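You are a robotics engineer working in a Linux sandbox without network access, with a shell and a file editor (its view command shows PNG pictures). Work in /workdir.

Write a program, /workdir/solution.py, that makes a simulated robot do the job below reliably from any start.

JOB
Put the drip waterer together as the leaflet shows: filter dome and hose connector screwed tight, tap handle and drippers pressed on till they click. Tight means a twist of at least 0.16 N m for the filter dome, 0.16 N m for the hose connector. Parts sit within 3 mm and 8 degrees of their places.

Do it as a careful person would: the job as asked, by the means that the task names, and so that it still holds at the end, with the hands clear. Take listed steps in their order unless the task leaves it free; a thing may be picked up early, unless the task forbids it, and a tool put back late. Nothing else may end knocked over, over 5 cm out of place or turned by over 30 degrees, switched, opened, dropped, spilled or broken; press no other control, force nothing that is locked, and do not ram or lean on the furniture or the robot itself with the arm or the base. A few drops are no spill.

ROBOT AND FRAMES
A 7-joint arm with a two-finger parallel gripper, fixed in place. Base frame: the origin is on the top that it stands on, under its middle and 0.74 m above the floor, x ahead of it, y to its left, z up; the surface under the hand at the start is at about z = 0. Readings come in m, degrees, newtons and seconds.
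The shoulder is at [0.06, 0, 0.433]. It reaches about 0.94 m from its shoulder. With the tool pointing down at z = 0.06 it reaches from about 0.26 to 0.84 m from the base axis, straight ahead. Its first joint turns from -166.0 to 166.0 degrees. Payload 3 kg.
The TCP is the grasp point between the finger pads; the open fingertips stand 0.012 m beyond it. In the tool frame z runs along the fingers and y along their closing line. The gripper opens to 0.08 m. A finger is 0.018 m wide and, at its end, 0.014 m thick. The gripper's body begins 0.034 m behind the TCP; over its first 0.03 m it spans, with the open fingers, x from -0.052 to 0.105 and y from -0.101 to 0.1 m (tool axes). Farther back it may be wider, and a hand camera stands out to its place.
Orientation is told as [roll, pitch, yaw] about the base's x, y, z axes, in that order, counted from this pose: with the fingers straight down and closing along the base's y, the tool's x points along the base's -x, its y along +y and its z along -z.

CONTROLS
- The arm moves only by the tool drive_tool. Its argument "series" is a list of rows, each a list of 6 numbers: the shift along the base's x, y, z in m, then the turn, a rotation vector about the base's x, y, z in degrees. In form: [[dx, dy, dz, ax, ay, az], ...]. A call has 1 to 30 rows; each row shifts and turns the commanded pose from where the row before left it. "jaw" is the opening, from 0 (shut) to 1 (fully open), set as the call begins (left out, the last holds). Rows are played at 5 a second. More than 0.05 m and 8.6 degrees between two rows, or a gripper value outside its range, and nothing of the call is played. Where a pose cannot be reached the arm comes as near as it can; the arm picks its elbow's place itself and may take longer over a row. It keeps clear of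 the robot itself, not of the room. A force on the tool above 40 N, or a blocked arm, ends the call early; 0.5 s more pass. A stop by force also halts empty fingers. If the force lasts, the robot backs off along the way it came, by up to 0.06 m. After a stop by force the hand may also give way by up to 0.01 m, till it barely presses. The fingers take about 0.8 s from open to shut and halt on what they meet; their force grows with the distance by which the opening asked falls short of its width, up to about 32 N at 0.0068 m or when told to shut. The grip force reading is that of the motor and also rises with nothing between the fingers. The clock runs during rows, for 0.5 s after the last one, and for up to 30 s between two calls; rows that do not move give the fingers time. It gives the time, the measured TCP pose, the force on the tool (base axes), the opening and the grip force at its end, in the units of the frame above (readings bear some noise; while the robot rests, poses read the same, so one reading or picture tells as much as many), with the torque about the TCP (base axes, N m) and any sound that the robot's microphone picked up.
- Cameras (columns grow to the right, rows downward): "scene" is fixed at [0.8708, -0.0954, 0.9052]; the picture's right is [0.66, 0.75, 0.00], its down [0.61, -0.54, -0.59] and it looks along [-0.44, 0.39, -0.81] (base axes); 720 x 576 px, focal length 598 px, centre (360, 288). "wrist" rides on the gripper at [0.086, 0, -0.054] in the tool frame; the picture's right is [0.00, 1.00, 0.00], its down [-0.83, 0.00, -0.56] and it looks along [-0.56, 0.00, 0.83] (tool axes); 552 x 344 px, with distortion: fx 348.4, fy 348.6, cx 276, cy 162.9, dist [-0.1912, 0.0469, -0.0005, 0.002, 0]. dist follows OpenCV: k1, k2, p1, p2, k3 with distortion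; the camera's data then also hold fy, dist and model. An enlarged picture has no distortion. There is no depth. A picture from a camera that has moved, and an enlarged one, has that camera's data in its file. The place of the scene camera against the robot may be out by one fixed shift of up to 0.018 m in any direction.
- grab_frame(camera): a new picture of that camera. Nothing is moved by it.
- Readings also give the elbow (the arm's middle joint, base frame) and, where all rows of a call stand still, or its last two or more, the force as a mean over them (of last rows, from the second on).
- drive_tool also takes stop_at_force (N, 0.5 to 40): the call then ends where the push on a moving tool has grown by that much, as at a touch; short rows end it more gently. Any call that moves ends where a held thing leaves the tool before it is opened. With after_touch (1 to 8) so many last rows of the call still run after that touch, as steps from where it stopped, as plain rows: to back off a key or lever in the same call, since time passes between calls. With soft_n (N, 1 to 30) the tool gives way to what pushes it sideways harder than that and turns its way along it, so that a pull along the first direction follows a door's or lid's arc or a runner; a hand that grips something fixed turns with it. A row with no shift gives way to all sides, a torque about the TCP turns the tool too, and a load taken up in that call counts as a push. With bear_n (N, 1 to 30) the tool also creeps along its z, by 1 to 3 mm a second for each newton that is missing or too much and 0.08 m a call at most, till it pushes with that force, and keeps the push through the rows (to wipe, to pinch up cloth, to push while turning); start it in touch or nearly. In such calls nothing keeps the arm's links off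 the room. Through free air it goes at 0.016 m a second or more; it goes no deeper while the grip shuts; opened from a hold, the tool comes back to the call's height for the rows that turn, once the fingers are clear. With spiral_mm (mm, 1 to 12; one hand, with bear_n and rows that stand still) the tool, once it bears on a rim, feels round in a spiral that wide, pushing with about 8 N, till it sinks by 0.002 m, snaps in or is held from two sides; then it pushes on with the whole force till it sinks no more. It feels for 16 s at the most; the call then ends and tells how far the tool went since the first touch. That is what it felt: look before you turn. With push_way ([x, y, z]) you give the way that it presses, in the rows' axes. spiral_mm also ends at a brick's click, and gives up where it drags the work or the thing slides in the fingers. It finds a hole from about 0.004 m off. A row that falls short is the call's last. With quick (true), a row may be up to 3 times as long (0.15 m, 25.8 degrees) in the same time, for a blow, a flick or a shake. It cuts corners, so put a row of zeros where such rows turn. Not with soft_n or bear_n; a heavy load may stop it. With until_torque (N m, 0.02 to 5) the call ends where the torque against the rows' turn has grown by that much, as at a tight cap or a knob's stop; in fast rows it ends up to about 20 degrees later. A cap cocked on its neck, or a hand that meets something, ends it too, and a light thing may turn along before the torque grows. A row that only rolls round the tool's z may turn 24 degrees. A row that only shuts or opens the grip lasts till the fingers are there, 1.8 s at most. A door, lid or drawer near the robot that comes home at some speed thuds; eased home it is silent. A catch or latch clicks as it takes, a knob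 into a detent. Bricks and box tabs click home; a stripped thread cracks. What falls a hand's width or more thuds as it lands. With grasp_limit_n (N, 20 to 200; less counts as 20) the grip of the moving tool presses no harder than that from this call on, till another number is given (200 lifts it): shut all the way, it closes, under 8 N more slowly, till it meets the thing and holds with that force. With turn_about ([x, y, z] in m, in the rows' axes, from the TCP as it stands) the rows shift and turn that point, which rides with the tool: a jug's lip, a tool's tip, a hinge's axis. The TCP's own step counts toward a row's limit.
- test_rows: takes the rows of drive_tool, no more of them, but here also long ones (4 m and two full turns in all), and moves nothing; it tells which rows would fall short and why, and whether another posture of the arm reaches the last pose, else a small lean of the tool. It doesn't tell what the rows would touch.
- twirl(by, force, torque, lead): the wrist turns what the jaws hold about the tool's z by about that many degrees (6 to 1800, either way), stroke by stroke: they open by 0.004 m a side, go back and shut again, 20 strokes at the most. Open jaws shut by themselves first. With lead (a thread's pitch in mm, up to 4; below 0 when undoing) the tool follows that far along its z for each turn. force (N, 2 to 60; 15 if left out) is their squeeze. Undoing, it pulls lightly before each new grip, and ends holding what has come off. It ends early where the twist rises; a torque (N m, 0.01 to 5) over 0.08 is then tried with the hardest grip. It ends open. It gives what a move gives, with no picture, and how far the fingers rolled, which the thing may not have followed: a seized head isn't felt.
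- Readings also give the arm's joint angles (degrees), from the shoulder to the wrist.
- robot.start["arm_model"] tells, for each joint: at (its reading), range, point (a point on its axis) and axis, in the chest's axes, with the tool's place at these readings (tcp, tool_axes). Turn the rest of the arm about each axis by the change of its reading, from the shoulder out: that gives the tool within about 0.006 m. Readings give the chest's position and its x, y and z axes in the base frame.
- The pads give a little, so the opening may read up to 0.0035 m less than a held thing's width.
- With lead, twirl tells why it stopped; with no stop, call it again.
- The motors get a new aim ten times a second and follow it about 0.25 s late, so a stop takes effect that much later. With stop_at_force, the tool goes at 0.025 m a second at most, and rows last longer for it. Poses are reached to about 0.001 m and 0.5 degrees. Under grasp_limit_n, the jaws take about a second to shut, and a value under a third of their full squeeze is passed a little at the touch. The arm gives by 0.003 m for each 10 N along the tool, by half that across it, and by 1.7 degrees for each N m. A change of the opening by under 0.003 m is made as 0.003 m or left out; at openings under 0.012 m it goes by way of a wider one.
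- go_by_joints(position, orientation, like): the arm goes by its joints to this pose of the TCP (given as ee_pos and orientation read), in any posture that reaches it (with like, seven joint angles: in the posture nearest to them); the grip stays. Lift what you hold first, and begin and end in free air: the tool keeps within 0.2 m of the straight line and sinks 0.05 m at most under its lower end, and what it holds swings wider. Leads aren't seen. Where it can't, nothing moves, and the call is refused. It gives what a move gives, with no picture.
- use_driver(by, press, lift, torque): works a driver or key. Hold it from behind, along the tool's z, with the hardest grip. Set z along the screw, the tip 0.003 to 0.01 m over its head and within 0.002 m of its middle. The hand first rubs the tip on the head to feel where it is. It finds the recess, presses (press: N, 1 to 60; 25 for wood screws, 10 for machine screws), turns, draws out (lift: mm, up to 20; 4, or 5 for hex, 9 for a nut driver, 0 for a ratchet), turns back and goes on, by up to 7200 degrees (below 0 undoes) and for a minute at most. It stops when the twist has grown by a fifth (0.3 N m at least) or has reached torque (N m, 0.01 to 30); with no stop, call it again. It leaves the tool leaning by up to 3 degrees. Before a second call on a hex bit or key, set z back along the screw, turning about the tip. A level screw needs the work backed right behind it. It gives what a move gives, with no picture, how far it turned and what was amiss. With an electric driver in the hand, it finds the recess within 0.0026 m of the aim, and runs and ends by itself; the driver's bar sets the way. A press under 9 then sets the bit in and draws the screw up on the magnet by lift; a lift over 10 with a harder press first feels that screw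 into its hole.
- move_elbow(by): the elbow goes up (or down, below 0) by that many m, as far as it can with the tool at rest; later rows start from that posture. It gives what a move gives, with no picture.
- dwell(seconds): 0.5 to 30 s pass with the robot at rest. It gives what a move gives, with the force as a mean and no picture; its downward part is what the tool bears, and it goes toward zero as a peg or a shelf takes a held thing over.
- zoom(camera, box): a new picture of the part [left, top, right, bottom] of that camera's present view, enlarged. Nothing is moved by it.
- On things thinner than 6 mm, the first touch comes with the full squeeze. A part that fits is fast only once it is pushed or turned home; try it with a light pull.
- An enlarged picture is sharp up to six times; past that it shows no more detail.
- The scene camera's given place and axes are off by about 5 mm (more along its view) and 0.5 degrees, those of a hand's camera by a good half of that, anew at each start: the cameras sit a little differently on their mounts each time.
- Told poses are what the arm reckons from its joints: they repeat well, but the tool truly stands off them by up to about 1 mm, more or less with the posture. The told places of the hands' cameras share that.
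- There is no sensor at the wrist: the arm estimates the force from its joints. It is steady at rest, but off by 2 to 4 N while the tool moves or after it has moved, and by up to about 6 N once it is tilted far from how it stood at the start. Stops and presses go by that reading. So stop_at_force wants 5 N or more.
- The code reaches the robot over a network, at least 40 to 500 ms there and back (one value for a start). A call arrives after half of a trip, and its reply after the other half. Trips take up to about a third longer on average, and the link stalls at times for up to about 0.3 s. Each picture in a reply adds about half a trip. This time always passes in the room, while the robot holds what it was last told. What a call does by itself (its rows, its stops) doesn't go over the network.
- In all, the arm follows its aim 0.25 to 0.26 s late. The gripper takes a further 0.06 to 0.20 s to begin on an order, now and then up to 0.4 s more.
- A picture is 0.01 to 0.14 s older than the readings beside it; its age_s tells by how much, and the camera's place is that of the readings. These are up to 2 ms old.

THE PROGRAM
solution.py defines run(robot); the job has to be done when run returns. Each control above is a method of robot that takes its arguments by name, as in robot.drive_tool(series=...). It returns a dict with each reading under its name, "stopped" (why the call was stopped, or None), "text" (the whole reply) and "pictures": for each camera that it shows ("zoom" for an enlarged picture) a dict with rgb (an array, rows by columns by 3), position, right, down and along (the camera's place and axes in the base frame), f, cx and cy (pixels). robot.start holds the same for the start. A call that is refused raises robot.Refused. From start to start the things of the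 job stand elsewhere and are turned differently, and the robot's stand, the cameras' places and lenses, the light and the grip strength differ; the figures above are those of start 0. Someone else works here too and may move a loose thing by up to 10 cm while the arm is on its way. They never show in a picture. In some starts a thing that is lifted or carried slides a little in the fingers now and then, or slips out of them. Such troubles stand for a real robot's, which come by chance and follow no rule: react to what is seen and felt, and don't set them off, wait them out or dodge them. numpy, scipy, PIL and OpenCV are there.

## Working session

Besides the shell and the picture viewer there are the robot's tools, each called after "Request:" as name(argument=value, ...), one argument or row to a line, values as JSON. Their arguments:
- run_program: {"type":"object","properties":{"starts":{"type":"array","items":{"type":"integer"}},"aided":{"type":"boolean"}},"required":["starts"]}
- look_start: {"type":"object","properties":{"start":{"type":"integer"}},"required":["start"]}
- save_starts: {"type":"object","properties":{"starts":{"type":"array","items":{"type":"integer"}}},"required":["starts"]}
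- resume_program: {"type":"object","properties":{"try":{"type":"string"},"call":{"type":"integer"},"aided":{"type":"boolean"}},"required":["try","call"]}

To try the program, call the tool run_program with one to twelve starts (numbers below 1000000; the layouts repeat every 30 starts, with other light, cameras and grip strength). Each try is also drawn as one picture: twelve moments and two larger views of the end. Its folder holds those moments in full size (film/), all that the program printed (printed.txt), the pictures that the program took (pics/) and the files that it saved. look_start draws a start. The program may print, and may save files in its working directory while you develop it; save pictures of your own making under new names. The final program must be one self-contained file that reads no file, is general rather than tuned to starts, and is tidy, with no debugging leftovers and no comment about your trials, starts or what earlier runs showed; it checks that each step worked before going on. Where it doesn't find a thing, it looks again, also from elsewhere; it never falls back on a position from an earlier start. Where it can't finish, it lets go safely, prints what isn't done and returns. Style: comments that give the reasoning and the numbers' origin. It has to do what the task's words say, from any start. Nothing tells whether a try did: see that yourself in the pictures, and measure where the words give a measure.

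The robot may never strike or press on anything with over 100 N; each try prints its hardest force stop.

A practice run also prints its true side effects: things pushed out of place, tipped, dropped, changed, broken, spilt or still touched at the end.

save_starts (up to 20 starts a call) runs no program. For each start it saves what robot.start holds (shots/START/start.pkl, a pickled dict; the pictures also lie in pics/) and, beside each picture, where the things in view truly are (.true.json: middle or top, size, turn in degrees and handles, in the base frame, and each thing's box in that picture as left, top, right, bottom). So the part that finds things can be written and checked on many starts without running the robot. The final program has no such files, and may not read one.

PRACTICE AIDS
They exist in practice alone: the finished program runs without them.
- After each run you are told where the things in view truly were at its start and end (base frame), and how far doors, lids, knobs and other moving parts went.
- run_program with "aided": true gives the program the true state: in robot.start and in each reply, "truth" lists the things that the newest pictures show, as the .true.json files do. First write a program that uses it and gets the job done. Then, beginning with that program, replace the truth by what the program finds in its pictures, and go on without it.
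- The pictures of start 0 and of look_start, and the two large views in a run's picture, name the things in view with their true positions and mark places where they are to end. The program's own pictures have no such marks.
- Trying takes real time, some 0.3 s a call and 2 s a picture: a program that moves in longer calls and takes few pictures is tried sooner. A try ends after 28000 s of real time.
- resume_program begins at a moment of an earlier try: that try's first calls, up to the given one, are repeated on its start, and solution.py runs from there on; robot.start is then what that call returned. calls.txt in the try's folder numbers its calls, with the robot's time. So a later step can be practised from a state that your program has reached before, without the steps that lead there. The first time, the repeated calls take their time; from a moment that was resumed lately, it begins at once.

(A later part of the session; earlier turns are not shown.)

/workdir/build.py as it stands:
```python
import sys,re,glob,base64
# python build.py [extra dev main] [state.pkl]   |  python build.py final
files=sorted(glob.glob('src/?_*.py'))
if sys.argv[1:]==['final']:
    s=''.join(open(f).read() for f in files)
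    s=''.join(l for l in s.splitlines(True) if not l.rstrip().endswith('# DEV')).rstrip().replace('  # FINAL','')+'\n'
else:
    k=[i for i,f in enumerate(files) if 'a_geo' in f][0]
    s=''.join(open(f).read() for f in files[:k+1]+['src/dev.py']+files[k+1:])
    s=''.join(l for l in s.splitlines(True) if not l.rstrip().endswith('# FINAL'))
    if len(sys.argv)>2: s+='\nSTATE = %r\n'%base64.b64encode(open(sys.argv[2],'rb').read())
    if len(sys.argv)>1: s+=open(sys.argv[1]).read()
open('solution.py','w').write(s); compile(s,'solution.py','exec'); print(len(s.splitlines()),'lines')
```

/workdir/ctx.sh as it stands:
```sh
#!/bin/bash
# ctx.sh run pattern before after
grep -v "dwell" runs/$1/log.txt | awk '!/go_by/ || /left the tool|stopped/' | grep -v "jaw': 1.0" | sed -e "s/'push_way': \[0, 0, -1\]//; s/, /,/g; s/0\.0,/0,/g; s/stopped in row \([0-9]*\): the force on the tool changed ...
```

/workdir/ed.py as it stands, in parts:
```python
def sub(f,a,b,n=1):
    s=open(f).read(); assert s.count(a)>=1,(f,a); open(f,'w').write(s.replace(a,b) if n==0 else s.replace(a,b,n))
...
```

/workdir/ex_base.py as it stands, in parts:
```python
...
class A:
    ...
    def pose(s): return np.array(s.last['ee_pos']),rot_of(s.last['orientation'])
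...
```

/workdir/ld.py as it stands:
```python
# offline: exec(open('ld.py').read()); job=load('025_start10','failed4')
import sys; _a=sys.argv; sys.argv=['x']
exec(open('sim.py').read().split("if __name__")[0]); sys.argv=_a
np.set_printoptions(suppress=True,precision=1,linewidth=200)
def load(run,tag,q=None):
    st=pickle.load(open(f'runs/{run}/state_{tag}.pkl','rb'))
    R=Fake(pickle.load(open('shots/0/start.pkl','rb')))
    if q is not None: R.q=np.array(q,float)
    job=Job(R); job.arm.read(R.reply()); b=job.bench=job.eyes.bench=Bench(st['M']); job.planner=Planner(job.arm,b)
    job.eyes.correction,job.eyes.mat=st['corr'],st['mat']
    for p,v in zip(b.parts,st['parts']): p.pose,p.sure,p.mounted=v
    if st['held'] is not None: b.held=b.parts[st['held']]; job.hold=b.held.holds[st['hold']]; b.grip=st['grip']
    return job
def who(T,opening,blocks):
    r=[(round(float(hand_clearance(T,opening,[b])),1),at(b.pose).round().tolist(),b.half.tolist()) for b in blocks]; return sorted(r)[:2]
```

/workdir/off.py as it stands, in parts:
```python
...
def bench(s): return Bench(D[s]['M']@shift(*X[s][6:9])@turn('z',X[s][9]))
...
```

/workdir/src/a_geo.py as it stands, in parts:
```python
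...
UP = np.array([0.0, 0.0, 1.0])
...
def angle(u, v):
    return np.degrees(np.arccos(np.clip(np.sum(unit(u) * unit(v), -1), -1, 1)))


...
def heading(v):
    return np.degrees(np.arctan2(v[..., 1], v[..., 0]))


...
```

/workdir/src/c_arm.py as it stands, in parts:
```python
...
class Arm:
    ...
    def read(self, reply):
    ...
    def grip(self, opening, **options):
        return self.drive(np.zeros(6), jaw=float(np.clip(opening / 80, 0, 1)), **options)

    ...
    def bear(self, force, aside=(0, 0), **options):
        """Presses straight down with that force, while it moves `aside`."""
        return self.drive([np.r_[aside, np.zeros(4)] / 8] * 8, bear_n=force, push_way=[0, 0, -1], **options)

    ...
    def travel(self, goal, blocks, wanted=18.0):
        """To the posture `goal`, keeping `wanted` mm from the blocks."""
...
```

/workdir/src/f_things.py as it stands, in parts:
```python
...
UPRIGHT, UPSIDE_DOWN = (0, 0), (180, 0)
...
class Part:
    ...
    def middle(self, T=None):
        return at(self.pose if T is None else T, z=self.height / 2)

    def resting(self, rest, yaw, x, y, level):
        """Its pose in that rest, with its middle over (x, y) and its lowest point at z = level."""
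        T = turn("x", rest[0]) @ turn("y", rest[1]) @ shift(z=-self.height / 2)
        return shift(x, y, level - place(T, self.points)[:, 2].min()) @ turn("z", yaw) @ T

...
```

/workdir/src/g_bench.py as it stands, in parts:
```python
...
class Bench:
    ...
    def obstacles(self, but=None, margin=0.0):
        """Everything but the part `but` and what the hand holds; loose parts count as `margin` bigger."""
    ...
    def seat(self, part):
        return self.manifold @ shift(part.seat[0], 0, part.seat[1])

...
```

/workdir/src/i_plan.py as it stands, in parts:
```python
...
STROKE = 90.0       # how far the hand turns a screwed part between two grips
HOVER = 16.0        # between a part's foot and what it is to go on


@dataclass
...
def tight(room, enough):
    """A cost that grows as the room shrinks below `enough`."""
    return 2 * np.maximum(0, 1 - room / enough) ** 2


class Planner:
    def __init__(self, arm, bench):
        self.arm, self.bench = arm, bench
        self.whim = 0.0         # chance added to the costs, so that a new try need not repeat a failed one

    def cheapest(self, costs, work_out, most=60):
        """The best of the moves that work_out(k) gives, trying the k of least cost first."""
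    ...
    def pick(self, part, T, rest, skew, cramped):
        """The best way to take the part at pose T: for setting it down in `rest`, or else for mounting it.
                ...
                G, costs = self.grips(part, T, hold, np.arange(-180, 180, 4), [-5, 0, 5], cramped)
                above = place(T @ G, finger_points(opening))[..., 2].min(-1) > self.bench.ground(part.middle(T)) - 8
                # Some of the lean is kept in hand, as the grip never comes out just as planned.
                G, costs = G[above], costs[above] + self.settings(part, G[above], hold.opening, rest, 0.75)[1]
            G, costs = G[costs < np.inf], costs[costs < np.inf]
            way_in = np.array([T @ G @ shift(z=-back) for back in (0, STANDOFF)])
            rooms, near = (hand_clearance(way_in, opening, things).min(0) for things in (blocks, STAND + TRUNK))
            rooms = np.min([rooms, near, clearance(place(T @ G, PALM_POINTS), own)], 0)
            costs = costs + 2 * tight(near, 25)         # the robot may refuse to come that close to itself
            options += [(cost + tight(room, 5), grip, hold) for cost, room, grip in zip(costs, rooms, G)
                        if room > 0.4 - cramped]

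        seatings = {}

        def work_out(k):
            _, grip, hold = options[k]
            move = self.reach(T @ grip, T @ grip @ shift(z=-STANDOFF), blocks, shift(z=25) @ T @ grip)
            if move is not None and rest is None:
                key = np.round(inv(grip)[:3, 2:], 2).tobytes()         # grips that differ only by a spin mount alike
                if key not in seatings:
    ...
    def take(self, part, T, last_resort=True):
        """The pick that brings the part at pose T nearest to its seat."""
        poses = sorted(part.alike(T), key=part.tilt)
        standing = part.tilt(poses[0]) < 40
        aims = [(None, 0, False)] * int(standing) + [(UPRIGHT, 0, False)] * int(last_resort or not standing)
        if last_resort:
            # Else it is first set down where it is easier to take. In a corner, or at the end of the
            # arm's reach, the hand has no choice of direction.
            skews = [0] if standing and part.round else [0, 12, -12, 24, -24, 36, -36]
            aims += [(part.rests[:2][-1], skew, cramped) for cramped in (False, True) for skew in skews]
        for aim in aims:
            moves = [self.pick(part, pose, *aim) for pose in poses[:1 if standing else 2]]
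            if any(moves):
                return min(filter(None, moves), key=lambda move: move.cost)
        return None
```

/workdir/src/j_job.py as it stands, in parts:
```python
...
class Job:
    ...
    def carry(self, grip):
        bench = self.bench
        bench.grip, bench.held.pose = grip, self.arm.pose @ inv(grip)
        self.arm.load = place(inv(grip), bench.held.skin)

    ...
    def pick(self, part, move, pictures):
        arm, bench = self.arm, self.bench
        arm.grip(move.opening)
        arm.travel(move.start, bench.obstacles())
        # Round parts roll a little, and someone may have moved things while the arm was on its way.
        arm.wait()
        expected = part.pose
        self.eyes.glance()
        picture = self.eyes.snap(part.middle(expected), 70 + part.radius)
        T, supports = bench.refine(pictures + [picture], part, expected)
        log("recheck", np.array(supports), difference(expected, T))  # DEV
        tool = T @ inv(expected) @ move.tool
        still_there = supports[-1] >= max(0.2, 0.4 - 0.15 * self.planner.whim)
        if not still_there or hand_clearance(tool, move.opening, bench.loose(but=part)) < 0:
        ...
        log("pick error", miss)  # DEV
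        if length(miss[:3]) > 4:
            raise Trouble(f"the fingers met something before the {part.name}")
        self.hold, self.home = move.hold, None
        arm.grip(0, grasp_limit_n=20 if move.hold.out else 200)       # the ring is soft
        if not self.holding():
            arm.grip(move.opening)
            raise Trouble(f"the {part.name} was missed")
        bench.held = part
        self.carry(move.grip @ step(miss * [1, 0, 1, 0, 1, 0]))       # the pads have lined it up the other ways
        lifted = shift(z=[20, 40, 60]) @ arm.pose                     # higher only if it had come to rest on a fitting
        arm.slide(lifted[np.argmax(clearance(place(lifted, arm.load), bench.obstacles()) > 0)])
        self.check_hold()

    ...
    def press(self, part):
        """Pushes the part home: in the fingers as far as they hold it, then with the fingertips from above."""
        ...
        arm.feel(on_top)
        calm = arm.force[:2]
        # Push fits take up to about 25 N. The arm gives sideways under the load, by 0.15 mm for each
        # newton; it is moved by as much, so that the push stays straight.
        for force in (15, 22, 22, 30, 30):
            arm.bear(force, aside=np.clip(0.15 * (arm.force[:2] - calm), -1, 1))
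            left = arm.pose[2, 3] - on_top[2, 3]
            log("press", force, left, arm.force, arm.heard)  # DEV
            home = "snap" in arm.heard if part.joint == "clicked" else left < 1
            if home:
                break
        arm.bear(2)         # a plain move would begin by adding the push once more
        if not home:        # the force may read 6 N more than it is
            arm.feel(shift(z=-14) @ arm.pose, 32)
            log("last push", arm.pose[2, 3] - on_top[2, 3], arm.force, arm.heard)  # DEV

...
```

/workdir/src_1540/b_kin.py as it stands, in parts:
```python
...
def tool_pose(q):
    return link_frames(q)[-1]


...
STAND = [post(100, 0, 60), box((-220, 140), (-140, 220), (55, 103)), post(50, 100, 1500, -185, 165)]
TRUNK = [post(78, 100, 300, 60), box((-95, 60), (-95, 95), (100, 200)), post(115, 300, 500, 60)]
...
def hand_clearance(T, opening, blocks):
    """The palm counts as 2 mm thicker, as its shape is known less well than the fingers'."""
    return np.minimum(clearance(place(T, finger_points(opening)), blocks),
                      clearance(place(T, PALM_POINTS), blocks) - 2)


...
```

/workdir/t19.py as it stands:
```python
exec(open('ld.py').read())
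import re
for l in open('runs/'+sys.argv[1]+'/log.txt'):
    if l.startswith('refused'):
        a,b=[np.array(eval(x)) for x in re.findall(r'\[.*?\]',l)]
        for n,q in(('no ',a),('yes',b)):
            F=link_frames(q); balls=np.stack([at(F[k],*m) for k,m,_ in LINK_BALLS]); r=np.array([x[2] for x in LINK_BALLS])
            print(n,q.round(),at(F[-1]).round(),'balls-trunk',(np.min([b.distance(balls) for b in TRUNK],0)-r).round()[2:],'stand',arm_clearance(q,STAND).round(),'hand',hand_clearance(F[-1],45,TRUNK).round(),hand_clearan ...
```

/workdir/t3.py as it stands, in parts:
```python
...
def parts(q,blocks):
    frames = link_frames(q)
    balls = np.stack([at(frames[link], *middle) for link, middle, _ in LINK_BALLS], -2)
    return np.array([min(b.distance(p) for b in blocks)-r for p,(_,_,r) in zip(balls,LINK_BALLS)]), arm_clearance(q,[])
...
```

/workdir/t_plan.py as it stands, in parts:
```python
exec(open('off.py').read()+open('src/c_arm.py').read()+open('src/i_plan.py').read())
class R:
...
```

```bash
cd /workdir; python t19.py 034_start135 | cut -c1-190; ./ctx.sh 034_start135 refused 22 6 1 200
```

```text
no  [ -96.   41.   28.  158. -145.   14.   32.] [237. -97.  63.] balls-trunk [91. 58. 37. 95. 13. 65.] stand 28.0 hand 7.0 7.0 76
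yes [ -97.   25.   32.  165. -136.    3.   29.] [237. -96. 122.] balls-trunk [66. 44. 18. 87. 11. 34.] stand 26.0 hand 7.0 48.0 51
no  [ -96.   41.   28.  159. -145.   14.   32.] [237. -96.  63.] balls-trunk [91. 58. 37. 95. 13. 65.] stand 28.0 hand 7.0 7.0 76
yes [ -98.   25.   33.  165. -137.    3.   30.] [237. -96. 123.] balls-trunk [66. 44. 19. 87. 10. 32.] stand 25.0 hand 6.0 48.0 50
no  [ -97.   41.   29.  159. -145.   14.   32.] [237. -96.  63.] balls-trunk [91. 58. 37. 95. 13. 65.] stand 28.0 hand 6.0 7.0 76
yes [ -98.   34.   31.  162. -141.   10.   31.] [237. -96.  93.] balls-trunk [79. 51. 23. 88. 10. 47.] stand 25.0 hand 6.0 20.0 59
no  [ -96.   41.   28.  158. -145.   14.   32.] [237. -97.  63.] balls-trunk [91. 58. 37. 95. 13. 65.] stand 28.0 hand 7.0 7.0 76
yes [ -98.   34.   31.  162. -140.    9.   30.] [237. -97.  93.] balls-trunk [79. 51. 22. 88. 11. 47.] stand 26.0 hand 7.0 20.0 59
no  [ -97.   41.   28.  159. -145.   14.   32.] [237. -96.  63.] balls-trunk [91. 58. 37. 95. 13. 65.] stand 28.0 hand 6.0 7.0 76
yes [ -98.   34.   30.  160. -139.    9.   30.] [ 241. -110.   90.] balls-trunk [85. 58. 30. 97. 21. 57.] stand 36.0 hand 16.0 22.0 70
no  [ -97.   41.   28.  159. -145.   14.   32.] [237. -96.  63.] balls-trunk [91. 58. 36. 95. 13. 65.] stand 28.0 hand 7.0 7.0 76
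yes [ -97.   34.   31.  162. -140.    9.   30.] [237. -96.  93.] balls-trunk [80. 51. 23. 88. 11. 47.] stand 26.0 hand 6.0 20.0 59
no  [ -97.   41.   28.  158. -145.   14.   32.] [237. -96.  63.] balls-trunk [91. 58. 37. 95. 13. 65.] stand 28.0 hand 7.0 7.0 76
yes [ -96.   34.   30.  160. -141.    7.   26.] [ 245. -110.   93.] balls-trunk [ 89.  63.  38. 102.  23.  58.] stand 38.0 hand 23.0 19.0 70
no  [ -97.   41.   28.  158. -145.   14.   32.] [237. -96.  63.] balls-trunk [91. 58. 37. 95. 13. 65.] stand 28.0 hand 7.0 7.0 76
yes [ -97.   34.   31.  162. -140.    9.   30.] [238. -97.  93.] balls-trunk [80. 51. 23. 89. 11. 48.] stand 26.0 hand 7.0 20.0 61
no  [ -96.   41.   28.  159. -145.   14.   32.] [237. -97.  63.] balls-trunk [91. 58. 37. 95. 13. 65.] stand 28.0 hand 7.0 7.0 76
yes [ -95.   22.   31.  159. -138.    3.   24.] [ 255. -156.  125.] balls-trunk [ 85.  72.  59. 125.  43.  69.] stand 55.0 hand 34.0 44.0 71
no  [ -96.   41.   28.  159. -145.   14.   32.] [237. -96.  63.] balls-trunk [91. 58. 37. 95. 13. 65.] stand 28.0 hand 7.0 7.0 76
yes [ -97.   25.   33.  165. -137.    4.   30.] [238. -95. 122.] balls-trunk [66. 44. 19. 87. 10. 33.] stand 25.0 hand 6.0 48.0 52
no  [ -97.   41.   29.  159. -145.   14.   32.] [237. -96.  63.] balls-trunk [91. 58. 37. 95. 13. 65.] stand 28.0 hand 7.0 7.0 76
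yes [ -98.   25.   34.  165. -136.    4.   29.] [237. -96. 123.] balls-trunk [64. 42. 17. 86. 10. 33.] stand 25.0 hand 6.0 48.0 52
no  [ -97.   41.   28.  159. -145.   14.   32.] [237. -96.  63.] balls-trunk [91. 58. 37. 95. 13. 65.] stand 28.0 hand 7.0 7.0 76
yes [ -98.   25.   33.  164. -138.    3.   31.] [237. -97. 123.] balls-trunk [66. 44. 20. 87. 10. 32.] stand 25.0 hand 6.0 48.0 50
no  [ -97.   41.   28.  158. -145.   14.   32.] [237. -96.  63.] balls-trunk [91. 58. 37. 95. 13. 65.] stand 28.0 hand 7.0 7.0 76
yes [ -98.   34.   31.  162. -141.    9.   30.] [238. -96.  93.] balls-trunk [80. 52. 24. 89. 11. 48.] stand 26.0 hand 7.0 20.0 61
no  [ -97.   41.   28.  159. -145.   14.   32.] [237. -96.  63.] balls-trunk [91. 58. 37. 95. 13. 65.] stand 28.0 hand 7.0 7.0 76
yes [ -99.   25.   34.  165. -136.    4.   28.] [237. -96. 123.] balls-trunk [64. 42. 15. 85. 10. 32.] stand 25.0 hand 6.0 48.0 52
no  [ -74.   21.   17.  164. -128.    2.  -10.] [235. -98. 115.] balls-trunk [67. 47. 21. 94. 23. 43.] stand 36.0 hand 10.0 40.0 50
yes [ -99.   25.   34.  165. -136.    4.   28.] [237. -97. 123.] balls-trunk [65. 42. 16. 86. 10. 33.] stand 25.0 hand 7.0 48.0 52
no  [ -96.   41.   28.  159. -144.   14.   31.] [237. -96.  62.] balls-trunk [91. 58. 36. 95. 14. 66.] stand 29.0 hand 7.0 7.0 76
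yes [ -97.   33.   31.  162. -140.   10.   30.] [237. -95.  92.] balls-trunk [79. 51. 22. 88. 11. 47.] stand 26.0 hand 6.0 20.0 63
no  [ -97.   41.   28.  158. -145.   14.   32.] [237. -97.  63.] balls-trunk [91. 58. 37. 95. 13. 65.] stand 28.0 hand 7.0 7.0 76
yes [ -98.   34.   31.  162. -141.   10.   31.] [237. -97.  93.] balls-trunk [79. 51. 23. 88. 10. 47.] stand 25.0 hand 6.0 20.0 63
```

```bash
cd /workdir && ./ctx.sh 034_start160 TROUBLE 16 14 1 200
```

```text
press 30 -21.8 [-3.5,1.5,30.1] 
   . 1583.8 drive [-0.7,0.1,0,0,0,0.0] {'bear_n': 30,} [495.0,-57.0,62.2] [0,0,90.0] F [-1.2,2.7,29.4] T [-0.06,0.38,-0.1] w 9.7 0.6  
press 30 -21.8 [-1.2,2.7,29.4] 
   . 1586.4 drive [0,0,0,0,0,0.0] {'bear_n': 2,} [493.2,-57.2,62.4] [-0.3,0.1,89.9] F [2.8,-0.2,3.4] T [-0.1,0.05,-0.07] w 9.9 1.6  
   . 1590.0 drive [0,0,-14.0,0,0,0.0] {'stop_at_force': 32} [493.4,-57.3,62.3] [-0.2,0,89.9] F [3.6,1.7,1.6] T [-0.09,0.13,0.16] w 9.7 0.7 F-stop
last push -21.7 [3.6,1.7,1.6] 
   . 1591.9 drive [0,0,52.6,0,0,0.0]  [491.7,-57.2,114.5] [-0.1,0.1,89.9] F [-0.3,0.1,1.4] T [-0.05,-0.08,-0.04] w 9.5 0.0  
seated? white dripper [0.11,-0.16,1.24,0.48,-0.02,-0.05] 0.14 74
seated? white dripper [-0.2,-0.06,1.07,0.42,-0.72,-0.0] 0.14 74
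seated? white dripper [0.28,0.16,1.19,0.81,-0.56,-0.25] 0.09 81
seated? white dripper [-0.05,-0.08,-3.68,0.21,-0.2,0.01] 0.03 78
seated? white dripper [-0.03,-0.04,-1.51,0.08,-0.06,-0.03] 0.03 79
seated? white dripper [-0.07,-0.04,-0.16,0.1,-0.2,-0.03] 0.03 79
seated? white dripper [0.23,-0.18,-6.12,0.24,0.55,0.35] 0.09 76
seated? white dripper [-0.3,-0.04,-3.39,0.1,-0.63,0.19] 0.07 78
seated? white dripper [-0.38,0.32,12.38,-0.3,-0.36,-0.13] 0.05 84
TROUBLE the white dripper does not sit right
   . 1603.8 drive [0,0,0,0,0,0.0] {'stop_at_force': 25} [469.5,-74.4,167.0] [0,-5.6,35.0] F [1.8,-0.2,0.6] T [0.08,0.12,0.0] w 80.1 0.0  
seated? white dripper [-0.1,-0.05,-4.8,0.19,-0.48,0.08] 0.08 76
seated? white dripper [0.17,-0.03,0.81,0.05,0.28,-0.07] 0.04 79
seated? white dripper [0.33,0.19,14.61,-0.28,-0.01,-0.21] 0.05 85
seated? white dripper [0.08,0.01,-0.06,-0.02,0.18,-0.04] 0.01 80
seated? white dripper [0.1,0.01,-0.05,-0.02,0.22,-0.05] 0.02 79
seated? white dripper [-0.05,0.2,11.03,-0.18,-0.05,0.08] 0.03 84
seated? white dripper [1.12,-0.47,-7.55,0.64,2.62,0.48] 0.13 75
seated? white dripper [0.66,-0.43,-8.66,0.06,1.28,0.26] 0.14 75
seated? white dripper [0.34,0.16,12.88,-0.2,0.16,-0.06] 0.03 84
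   moved: white dripper [494.18,-56.96,67.0] [515.63,-156.17,17.69] 0.84
   guess white dripper 0.89 [0.9,0.93] [513.57,-156.14,18.58] 86.69
   guess white dripper 0.75 [0.45,0.21] [519.62,-159.81,25.01] 0.03
   guess white dripper 0.74 [0.7,0.66] [526.72,-158.53,17.97] 93.21
```

```bash
cd /workdir && ./ctx.sh 034_start160 TROUBLE 52 0 1 175 | head -38
```

```text
   . 1510.5 drive [0,0,0,0,0,0.0] {'jaw': 0.41} [471.8,-176.0,127.4] [-0.2,0.5,-60.0] F [0.6,-0.9,-1.3] T [0.09,0,-0.06] w 32.8 0.1  
recheck [0.96,1.0,0.98] [-0.74,0.02,0.05,0.06,0.01,-0.0]
   . 1516.8 drive [-4.7,4.2,-32.0,-0.1,0.1,0.1]  [486.9,-193.5,34.0] [0.1,10.2,-45.1] F [-0.4,0,-0.4] T [0.12,-0.1,0.14] w 32.8 0.0  
   . 1519.6 drive [-0.7,0.3,-7.4,-0.1,0.1,0.1] {'stop_at_force': 7} [485.7,-193.7,26.5] [-0.2,10.3,-44.8] F [0.2,0.5,0.3] T [0.06,-0.13,-0.03] w 32.8 0.1  
pick error [-0,-0.67,0.05,0.24,0.1,-0.2]
   . 1521.2 drive [0,0,0,0,0,0.0] {'jaw': 0,'grasp_limit_n': 200} [485.9,-193.8,26.6] [-0.2,10.3,-44.8] F [0.2,0.5,0.3] T [0.05,-0.12,-0.01] w 17.6 39.6  
   . 1522.8 drive [0,0,20,0,0,0.0]  [486.1,-194.0,46.2] [-0.2,10.3,-44.8] F [0.3,-0.1,0.2] T [-0.03,-0.05,-0.06] w 17.6 38.9  
in hand white dripper 0.9 [0.64,-0.77,0.06,-0.01,-0.02,-0.0]
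in hand white dripper 0.63 [-8.7,1.08,8.42,-0,-0.03,-0.0]
seat [0.26,0.25,0.0] 1.0 18
in hand white dripper 0.57 [1.75,0.08,-2.19,-0,0.01,-0.0]
seat [0.21,-0.13,0.01] 1.0 17
in hand white dripper 0.71 [0.3,0.32,-0.71,-0,0.01,-0.0]
seat [-0.24,0.15,0.02] 0.94 17
STATE hover8 clock 1544.3
   . 1547.7 drive [0.6,0.1,-10.9,-0,0.1,-0.0] {'stop_at_force': 10} [495.0,-61.3,91.4] [-0.1,10.1,89.9] F [0.7,0.2,-0.7] T [-0.02,0.26,0.05] w 17.6 39.0  
   . 1551.7 drive [-0.1,0.4,-16.5,-0,0.1,-0.0] {'stop_at_force': 5} [494.7,-61.4,79.4] [-0.1,10.1,89.9] F [-0.9,0.4,-0.2] T [-0.1,-0.1,0.11] w 17.6 38.6 F-stop
touch 4.49
   . 1554.2 drive [0,0,0,0,0,0.0] {'bear_n': 6,} [494.8,-61.4,79.4] [-0.1,10.1,89.9] F [-2.3,0.3,4.9] T [-0.1,-0.06,0.12] w 17.6 38.6  
bear 4.49
   . 1556.9 drive [0,0,0,0,0,0.0] {'bear_n': 11,} [495.0,-61.4,79.4] [-0.1,10.1,89.9] F [-5.2,0.2,13.6] T [-0.07,-0.05,0.12] w 17.6 39.1  
push 11 4.49 
   . 1559.6 drive [0,0,0,0,0,0.0] {'bear_n': 16,} [495.1,-61.4,79.4] [-0.1,10,89.9] F [-5.1,0.3,13.5] T [-0.06,-0.02,0.12] w 17.6 39.1  
push 16 4.49 
   . 1561.9 drive [0,0,0,0,0,0.0] {'jaw': 0.3225} [495.1,-61.4,79.3] [-0.1,10.1,89.9] F [-0.3,0.3,-0.8] T [-0.02,0.05,0.11] w 25.7 0.1  
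   . 1563.5 drive [0,0,20.2,0,0,0.0]  [495.1,-61.1,94.2] [-0.1,10.1,89.9] F [-0.4,-1.1,0.0] T [0.2,0.04,-0.1] w 25.7 0.1  
   . 1565.3 drive [-0.9,4.1,3.3,10.1,0.1,0.0]  [493.6,-57.2,97.3] [0.2,0,89.9] F [0.9,-0.4,1.1] T [0.1,0,0.01] w 25.7 0.1  
   . 1566.9 drive [0,0,0,0,0,0.0] {'jaw': 0.1125} [493.7,-57.1,97.2] [0.2,0,89.9] F [0.8,-0.5,1.2] T [0.11,-0.02,0.0] w 9.5 0.0  
   . 1571.0 drive [0.5,0.1,-13.2,-0,-0.2,0.0] {'stop_at_force': 5} [494.4,-56.9,85.1] [0.2,0,89.9] F [1.2,0.9,1.2] T [-0.04,0.18,0.13] w 9.5 0.1  
   . 1573.5 drive [0,0,0,0,0,0.0] {'bear_n': 15,} [494.9,-57.0,62.2] [0,0,89.9] F [-1.8,1.9,14.5] T [-0.06,0.18,-0.08] w 9.9 1.3  
press 15 -21.8 [-1.8,1.9,14.5] 
   . 1576.1 drive [-0.4,0.1,0,0,0,0.0] {'bear_n': 22,} [494.9,-57.0,62.2] [0,0,89.9] F [-2.5,0,20.3] T [-0.04,0.23,-0.03] w 9.9 1.0  
press 22 -21.8 [-2.5,0,20.3] 
   . 1578.7 drive [-0.6,-0.1,0,0,0,0.0] {'bear_n': 22,} [494.9,-57.0,62.2] [0,0,89.9] F [-0.8,1.2,21.9] T [-0.09,0.29,-0.07] w 9.7 0.5  
press 22 -21.8 [-0.8,1.2,21.9] 
   . 1581.3 drive [-0.3,0,0,0,0,0.0] {'bear_n': 30,} [494.9,-57.0,62.2] [0,0,90.0] F [-3.5,1.5,30.1] T [-0.08,0.34,-0.06] w 9.7 0.4  
press 30 -21.8 [-3.5,1.5,30.1] 
   . 1583.8 drive [-0.7,0.1,0,0,0,0.0] {'bear_n': 30,} [495.0,-57.0,62.2] [0,0,90.0] F [-1.2,2.7,29.4] T [-0.06,0.38,-0.1] w 9.7 0.6  
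```

```bash
cd /workdir && cat src/dev.py | sed -n 1,60p; cat ld.py; ls runs/034_start135/*.pkl; grep -n "^take red\|^located red" runs/034_start135/log.txt | head -8; grep -n "^take red\|^refused" runs/030_start15/log.txt runs/033_start45/log.txt | cut -c1-120
```

```text
import time as _time, pickle as _pickle
VERBOSE = True
QUIET = False
_LOG = []
def note(*a):
    if not _LOG: _LOG.append(open('log.txt', 'w'))
    print(*a, file=_LOG[0], flush=True)
def log(*a):
    note(*[np.round(x, 2).tolist() if isinstance(x, (np.ndarray, float, np.floating)) else x for x in a])
def trace(control, arguments, r):
    if not VERBOSE: return
    a = {k: v for k, v in arguments.items() if k not in ('series', 'position', 'orientation', 'like')}
    extra = [l for l in r['text'].split('\n') if not l.startswith(('clock', 'ee_pos', 'orientation', 'force:', 'mean force', 'wrist_torque', 'grip_width', 'finger_force', 'joint', 'elbow', 'chest', 'stop'))]
    s = ''
    if 'series' in arguments: s = (np.sum(arguments['series'], 0) * [1000, 1000, 1000, 1, 1, 1]).round(1).tolist()
    if 'like' in arguments: s = 'dq %.1f' % np.abs(np.array(arguments['like']) - r['joint angles']).max()
    note('   .', r['clock'], control[:5], s, a or '', (np.array(r['ee_pos']) * 1000).round(1).tolist(), r['orientation'], 'F', r['force'], 'T', r['wrist_torque'], 'w', round(r['grip_width'] * 1000, 1), r['finger_force'], (r['stopped'] or '')[:110], extra or '')
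SHOW = [0]
def show(tag, sights, x, up=1):
    if SHOW is None: return
    pics = []
    for s in sights:
        if not any(s.picture is p for p in pics): pics.append(s.picture)
    p = pics[-1]
    im = np.ascontiguousarray(np.clip(p.raw, 0, 255).astype(np.uint8)[:, :, ::-1])
    for s in sights:
        if s.picture is p:
            for u in p.lens(place(s.view(x), s.outline(x)[0])): cv2.circle(im, tuple(int(k) for k in np.rint(u)), 0, (255, 0, 255), -1)
    SHOW[0] += 1
    cv2.putText(im, f'{SHOW[0]} {tag} ' + ' '.join(f'{s.support:.2f}/{s.count}' for s in sights if s.picture is p), (3, 14), 0, .45, (0, 255, 255), 1)
    cv2.imwrite(f'dbg_{SHOW[0]:03d}_{tag.replace(" ", "_")}.jpg', im)
def save_state(job, tag):
    b = job.bench
    _pickle.dump(dict(M=b.manifold, corr=job.eyes.correction, mat=job.eyes.mat, mount=job.eyes.mount, lens=(job.eyes.lens.size, job.eyes.lens.f, job.eyes.lens.centre), parts=[(p.pose, p.sure, p.mounted) for p in b.parts],
                      held=None if b.held is None else b.parts.index(b.held), grip=b.grip, hold=None if b.held is None else b.held.holds.index(job.hold)), open(f'state_{tag}.pkl', 'wb'))
    note('STATE', tag, 'clock', job.arm.reply['clock'])
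def load_state(robot):
    import base64
    st = _pickle.loads(base64.b64decode(STATE))
    job = Job.__new__(Job); job.hold = job.home = None; job.arm = Arm(robot); e = job.eyes = Eyes.__new__(Eyes)
    e.arm, e.mount, e.correction, e.mat = job.arm, st['mount'], st['corr'], st['mat']
    e.lens = Picture.__new__(Picture); e.lens.size, e.lens.f, e.lens.centre = st['lens']
    b = job.bench = e.bench = Bench(st['M']); job.planner = Planner(job.arm, b)
    for p, v in zip(b.parts, st['parts']): p.pose, p.sure, p.mounted = v
    if st['held'] is not None:
        b.held = b.parts[st['held']]; job.hold = b.held.holds[st['hold']]; job.carry(st['grip'])
    return job
def keep(tag, picture):
    SHOW[0] += 1
    im = np.ascontiguousarray(np.clip(picture.raw, 0, 255).astype(np.uint8)[:, :, ::-1]); cv2.putText(im, f'{SHOW[0]} {tag}', (3, 14), 0, .45, (0, 255, 255), 1)
    cv2.imwrite(f'dbg_{SHOW[0]:03d}_{tag.replace(" ", "_")}.jpg', im)
    p = {k: getattr(picture, k) for k in ('told', 'pose', 'f', 'centre', 'opening', 'tool')}; p['raw'] = np.uint8(np.clip(picture.raw + .5, 0, 255)); p['mat'] = (picture.raw / picture.rgb)[np.isfinite(picture.raw / picture.rgb).all(-1)][0]
    _pickle.dump(p, open(f'dbg_{SHOW[0]:03d}.pkl', 'wb'))
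# offline: exec(open('ld.py').read()); job=load('025_start10','failed4')
import sys; _a=sys.argv; sys.argv=['x']
exec(open('sim.py').read().split("if __name__")[0]); sys.argv=_a
np.set_printoptions(suppress=True,precision=1,linewidth=200)
def load(run,tag,q=None):
    st=pickle.load(open(f'runs/{run}/state_{tag}.pkl','rb'))
    R=Fake(pickle.load(open('shots/0/start.pkl','rb')))
    if q is not None: R.q=np.array(q,float)
    job=Job(R); job.arm.read(R.reply()); b=job.bench=job.eyes.bench=Bench(st['M']); job.planner=Planner(job.arm,b)
    job.eyes.correction,job.eyes.mat=st['corr'],st['mat']
    for p,v in zip(b.parts,st['parts']): p.pose,p.sure,p.mounted=v
    if st['held'] is not None: b.held=b.parts[st['held']]; job.hold=b.held.holds[st['hold']]; b.grip=st['grip']
    return job
def who(T,opening,blocks):
    r=[(round(float(hand_clearance(T,opening,[b])),1),at(b.pose).round().tolist(),b.half.tolist()) for b in blocks]; return sorted(r)[:2]
runs/034_start135/state_done1.pkl
runs/034_start135/state_done2.pkl
runs/034_start135/state_done3.pkl
runs/034_start135/state_done4.pkl
runs/034_start135/state_done5.pkl
runs/034_start135/state_hover0.pkl
runs/034_start135/state_hover1.pkl
runs/034_start135/state_hover2.pkl
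runs/034_start135/state_hover3.pkl
runs/034_start135/state_hover4.pkl
564:located red dripper [244.49, -90.4, 18.96] tilt 87.4 heading -139.32
565:take red dripper x (0, 0) 11.4 11.21
583:located red dripper [244.44, -90.24, 18.99] tilt 87.4 heading -139.28
584:take red dripper x (0, 0) 11.4 11.64
601:located red dripper [244.48, -90.14, 18.9] tilt 87.5 heading -139.42
602:take red dripper x (0, 0) 11.5 11.63
621:located red dripper [244.52, -90.38, 18.88] tilt 87.44 heading -139.33
622:take red dripper x (0, 0) 11.44 11.85
runs/030_start15/log.txt:401:refused go_by_joints [-7.64, 39.87, 22.02, 158.23, 76.14, 29.73, -30.85] [-7.2, 39.4, 21.7,
runs/030_start15/log.txt:683:take red dripper x (0, 0) 11.29 6.77
runs/030_start15/log.txt:688:refused go_by_joints [-138.03, 41.83, 53.87, 172.86, -115.47, 26.84, -11.0] [-112.3, 24.9, 
runs/030_start15/log.txt:702:take red dripper x (0, 0) 15.28 6.95
runs/030_start15/log.txt:708:refused go_by_joints [-140.87, 55.1, 45.06, 169.25, -122.9, 33.07, -16.12] [-135.9, 55.4, 6
runs/030_start15/log.txt:724:take red dripper x (0, 0) 11.3 6.94
runs/030_start15/log.txt:729:refused go_by_joints [-133.93, 50.1, 46.36, 169.02, -123.33, 31.85, -8.03] [-109.2, 36.9, 4
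runs/030_start15/log.txt:744:take red dripper x (0, 0) 11.33 7.62
runs/030_start15/log.txt:749:refused go_by_joints [-137.95, 41.71, 53.8, 172.83, -115.46, 26.67, -11.01] [-105.3, 26.8, 
runs/030_start15/log.txt:763:take red dripper x (0, 0) 11.16 7.45
runs/030_start15/log.txt:810:take red dripper x None 20.02 2.06
runs/033_start45/log.txt:627:take red dripper x (0, 0) 15.09 6.54
runs/033_start45/log.txt:631:refused go_by_joints [-117.52, 50.12, 34.57, 161.25, -134.79, 20.84, 6.28] [-104.0, 35.3, 3
runs/033_start45/log.txt:646:take red dripper x (0, 0) 15.33 6.95
runs/033_start45/log.txt:650:refused go_by_joints [-121.27, 51.93, 35.56, 161.89, -133.19, 22.94, 2.03] [-87.9, 40.4, 36
runs/033_start45/log.txt:664:take red dripper x (0, 0) 11.23 6.86
runs/033_start45/log.txt:709:take red dripper x None 0.16 1.93
```

```bash
cd /workdir && grep -h "^take" runs/034_start{160,158,164}/log.txt | awk '{k=($0 ~ /None/)?"M":(($0 ~ /\(0, 0\)/)?"s":"r"); print k, int($NF)}' | sort | uniq -c | tr '\n' ';'; echo; grep -h "^take" runs/03[03]_start*/log.txt | awk '{k=($0 ~ /None/)?"M":(($0 ~ /\(0, 0\)/)?"s":"r"); print k, int($NF)}' | sort | uniq -c | tr '\n' ';'
cat > t22.py <<'EOF'
exec(open('ld.py').read())
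job=load('034_start135','done5',[-74,21,17,150,-60,40,-10]); B=job.bench; p=B.parts[5]
p.pose=p.resting((89,0),-139.3+90,244.5,-90.3,8.); print(p.middle(),heading(p.pose[:3,2]))
for aim in [(UPRIGHT,0,False)]+[((89,0),s,c) for c in (False,True) for s in (0,12,-12,24,-24,36,-36)]:
    t=time.time(); m=job.planner.pick(p,p.pose,*aim)
    print(aim, m and (round(m.cost,1),m.hold.axis,angle(m.tool[:3,2],-UP).round(),hand_clearance(tool_pose(m.start),m.opening,STAND+TRUNK).round(),hand_clearance(m.tool,m.opening,STAND+TRUNK).round(),m.start.round()),round(time.time()-t,1))
EOF
OMP_NUM_THREADS=1 python t22.py
```

```text
      8 M 0;     16 M 1;      2 M 2;      1 M 4;      1 M 5;      1 r 0;      3 r 1;      2 r 4;      1 r 7;      6 s 2;      9 s 3;      3 s 4;      1 s 5;
     26 M 0;     68 M 1;      8 M 2;      6 r 0;      5 r 1;      4 r 2;      2 r 3;      3 r 4;      2 r 5;      1 r 8;      2 s 0;     18 s 2;     32 s 3;      9 s 4;     10 s 5;      9 s 6;      3 s 7;      1 s 8;[244.5 -90.3  17.7] -139.3
((0, 0), 0, False) None 0.2
((89, 0), 0, False) (np.float64(2.3), 'x', np.float64(35.0), np.float64(53.0), np.float64(41.0), array([  3.,  30., -12., 159., -53.,  25.,   6.])) 1.2
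((89, 0), 12, False) (np.float64(2.6), 'x', np.float64(35.0), np.float64(39.0), np.float64(26.0), array([  5.,  30., -12., 160., -68.,  25.,  11.])) 1.0
((89, 0), -12, False) (np.float64(2.2), 'x', np.float64(31.0), np.float64(53.0), np.float64(49.0), array([-11.,  28.,  -5., 160., -53.,  24.,   9.])) 1.0
((89, 0), 24, False) (np.float64(2.9), 'z', np.float64(28.0), np.float64(53.0), np.float64(40.0), array([-30.,  27.,   2., 161.,  -9.,  20.,   7.])) 0.9
((89, 0), -24, False) (np.float64(2.0), 'x', np.float64(27.0), np.float64(53.0), np.float64(40.0), array([-16.,  27.,  -5., 161., -47.,  19.,  10.])) 0.9
((89, 0), 36, False) (np.float64(3.0), 'z', np.float64(28.0), np.float64(53.0), np.float64(38.0), array([-17.,  27.,  -5., 162.,  -8.,  19.,  -0.])) 0.9
((89, 0), -36, False) (np.float64(1.9), 'x', np.float64(27.0), np.float64(53.0), np.float64(41.0), array([-29.,  27.,   3., 160., -44.,  22.,  14.])) 1.0
((89, 0), 0, True) (np.float64(2.1), 'x', np.float64(31.0), np.float64(53.0), np.float64(43.0), array([  7.,  29., -17., 161., -54.,  19.,   5.])) 2.1
((89, 0), 12, True) (np.float64(2.3), 'x', np.float64(27.0), np.float64(36.0), np.float64(25.0), array([-16.,  27.,  -0., 161., -86.,  25.,  18.])) 2.1
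((89, 0), -12, True) (np.float64(1.9), 'x', np.float64(27.0), np.float64(53.0), np.float64(47.0), array([ -7.,  28., -11., 161., -53.,  18.,   8.])) 1.8
((89, 0), 24, True) (np.float64(2.5), 'z', np.float64(24.0), np.float64(53.0), np.float64(38.0), array([-48.,  28.,  12., 162., -37.,  18.,  27.])) 1.7
((89, 0), -24, True) (np.float64(1.8), 'x', np.float64(27.0), np.float64(53.0), np.float64(46.0), array([-17.,  27.,  -4., 161., -46.,  20.,  10.])) 1.6
((89, 0), 36, True) (np.float64(2.5), 'z', np.float64(24.0), np.float64(53.0), np.float64(37.0), array([-39.,  27.,   7., 162., -40.,  18.,  22.])) 1.2
((89, 0), -36, True) (np.float64(1.6), 'x', np.float64(23.0), np.float64(53.0), np.float64(40.0), array([-25.,  27.,  -2., 162., -45.,  16.,  14.])) 1.4
```

```bash
cd /workdir && grep -h "^press" runs/03[034]_start*/log.txt | awk '{print int($3+100)-100}' | sort -n | uniq -c | tr '\n' ';'; python - <<'EOF'
exec(open('ed.py').read())
sub('src/i_plan.py','''HOVER = 16.0        # between a part's foot and what it is to go on
''','''HOVER = 16.0        # between a part's foot and what it is to go on
AWKWARD = 7.0       # a pick that costs more is worth setting the part down elsewhere first; most cost 1 to 5
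''')
sub('src/i_plan.py','''so that a new try need not repeat a failed one
''','''so that a new try need not repeat a failed one
        self.failed = []        # tool poses of picks that have not got hold of the part
''')
sub('src/i_plan.py','''            costs = costs + 2 * tight(near, 25)         # the robot may refuse to come that close to itself
''','''            costs = costs + 2 * tight(near, 25)         # the robot may refuse to come that close to itself
            for tool in self.failed:                    # within about 15 degrees and 12 mm it is the same pick
                costs += AWKWARD * (np.abs(T @ G - tool)[:, :3] < [0.25, 0.25, 0.25, 12]).all((1, 2))
''')
sub('src/i_plan.py','''        """The pick that brings the part at pose T nearest to its seat."""
''','''        """The pick that brings the part at pose T nearest to its seat without being awkward; or else the cheapest."""
''')
sub('src/i_plan.py','''        for aim in aims:
            moves = [self.pick(part, pose, *aim) for pose in poses[:1 if standing else 2]]
            if any(moves):
                return min(filter(None, moves), key=lambda move: move.cost)
        return None''','''        moves = []
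        for aim in aims:
            moves += filter(None, [self.pick(part, pose, *aim) for pose in poses[:1 if standing else 2]])
            if any(move.cost < AWKWARD for move in moves):
                break
        return min(moves, key=lambda move: move.cost, default=None)''')
sub('src/j_job.py','''        arm, bench = self.arm, self.bench
        arm.grip(move.opening)
        arm.travel(move.start, bench.obstacles())
''','''        arm, bench = self.arm, self.bench
        self.planner.failed.append(move.tool)       # until the fingers hold the part
        arm.grip(move.opening)
        arm.travel(move.start, bench.obstacles())
''')
sub('src/j_job.py','''        bench.held = part
        self.carry(move.grip''','''        bench.held, self.planner.failed = part, []
        self.carry(move.grip''')
sub('src/j_job.py','''            home = "snap" in arm.heard if part.joint == "clicked" else left < 1
            if home:
                break
        arm.bear(2)         # a plain move would begin by adding the push once more
        if not home:        # the force may read 6 N more than it is
''','''            # 4 mm below the part's top there is no part under the fingertips, and nothing to press.
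            done = left < -4 or ("snap" in arm.heard if part.joint == "clicked" else left < 1)
            if done:
                break
        arm.bear(2)         # a plain move would begin by adding the push once more
        if not done:        # the force may read 6 N more than it is
''')
EOF
cat > t22.py <<'EOF'
exec(open('ld.py').read())
job=load('034_start135','done5',[-74,21,17,150,-60,40,-10]); B=job.bench; p=B.parts[5]
p.pose=p.resting((87.4,0),-139.3+90,244.5,-90.3,8.9); print(p.middle(),heading(p.pose[:3,2]))
for k in range(8):
    t=time.time(); m=job.planner.take(p,p.pose); job.planner.failed.append(m.tool)
    print(m.rest, round(m.cost,1),m.hold.axis,angle(m.tool[:3,2],-UP).round(),heading(m.tool[:2,1]).round(),hand_clearance(tool_pose(m.start),m.opening,STAND+TRUNK).round(),m.start.round(),round(time.time()-t,1))
EOF
OMP_NUM_THREADS=1 python t22.py
```

```text
      5 -22;      6 -2;     33 -1;     18 0;      7 1;      3 2;[244.5 -90.3  19. ] -139.3
(89, 0) 2.2 x 33.0 131.0 53.0 [  6.  29. -16. 161. -54.  21.   5.] 1.6
(89, 0) 2.4 x 17.0 131.0 39.0 [ -44.   28.   11.  161. -100.   21.   27.] 1.4
(89, 0) 2.5 x 21.0 -49.0 43.0 [ -43.   28.   14.  161.  -92.   26. -156.] 1.2
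(89, 0) 2.7 x 5.0 -49.0 22.0 [ -66.   31.   21.  161. -123.   18. -144.] 1.3
(89, 0) 3.0 z 28.0 41.0 46.0 [-48.  28.  12. 162.  -5.  19.  19.] 1.1
(89, 0) 3.1 z 28.0 -139.0 46.0 [ -58.   29.   17.  161.  -20.   20. -150.] 1.2
(89, 0) 3.4 x 1.0 131.0 16.0 [ -78.   34.   26.  161. -128.   19.   33.] 1.2
(89, 0) 4.1 z 12.0 -139.0 29.0 [-69.  32.  17. 161. -89.  12. -93.] 1.2
```

```bash
cd /workdir; OMP_NUM_THREADS=1 python sim.py 0 16 && OMP_NUM_THREADS=1 python mc.py 40 80; python build.py
```

```text
0 ring:M0 cart:M0 dome:M0 conn:r18s49M0 hand:s57M0 red:s49M10 bla:s29M0 gre:r34s36M0 whi:r28s49M0 29s
1 ring:M0 cart:M0 dome:M0 conn:s49M0 hand:s28M9 red:s49M9 bla:s49M9 gre:r8s53M9 whi:s49M9 29s
2 ring:M0 cart:M0 dome:M0 conn:s32M0 hand:s57M0 red:s29M9 bla:s29M0 gre:s16M0 whi:s49M0 15s
3 ring:M0 cart:M0 dome:M0 conn:s54M0 hand:r0s49M9 red:r10s36M9 bla:s16M0 gre:s49M0 whi:r0s49M0 32s
4 ring:M0 cart:M0 dome:M0 conn:r0s37M0 hand:s28M0 red:r36s49M10 bla:s36M0 gre:s16M0 whi:r27s37M0 31s
5 ring:M0 cart:M0 dome:M0 conn:s25M0 hand:r4s28M9 red:s16M9 bla:s16M0 gre:s49M0 whi:s49M0 18s
6 ring:M0 cart:M0 dome:M0 conn:r0s37M0 hand:s28M0 red:s36M10 bla:r0s36M0 gre:r2s36M0 whi:s29M0 28s
7 ring:M0 cart:M0 dome:M0 conn:s37M0 hand:r0s57M9 red:s36M9 bla:r6s49M10 gre:s16M9 whi:s49M9 24s
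8 ring:M0 cart:M0 dome:M0 conn:s32M0 hand:r0s28M0 red:s29M9 bla:s16M0 gre:r10s37M0 whi:r14s29M0 27s
9 ring:M0 cart:M0 dome:M0 conn:s49M0 hand:s28M0 red:s29M9 bla:s16M0 gre:s16M0 whi:s29M0 16s
10 ring:M0 cart:M0 dome:M0 conn:r29s49M0 hand:s57M0 red:s36M10 bla:r0s49M0 gre:s36M0 whi:s29M0 28s
11 ring:M0 cart:M0 dome:M0 conn:s35M0 hand:s28M0 red:s49M9 bla:r0s37M0 gre:r30s36M0 whi:r34s36M0 26s
12 ring:M0 cart:M0 dome:M0 conn:s29M0 hand:s28M10 red:s49M9 bla:s49M9 gre:r0s16M19 whi:s16M9 31s
13 ring:M0 cart:M0 dome:M0 conn:r18s50M0 hand:r12s57M9 red:s29M9 bla:r0s36M0 gre:r0s36M0 whi:r0s49M0 32s
14 ring:M0 cart:M0 dome:M0 conn:r38s32M0 hand:r0s28M10 red:s53M10 bla:s29M0 gre:s49M0 whi:s49M0 30s
15 ring:M0 cart:M0 dome:M0 conn:s25M0 hand:s28M0 red:r32s16M10 bla:s36M0 gre:s29M0 whi:s16M0 31s
40 of 40 hits 11
2093 lines
```

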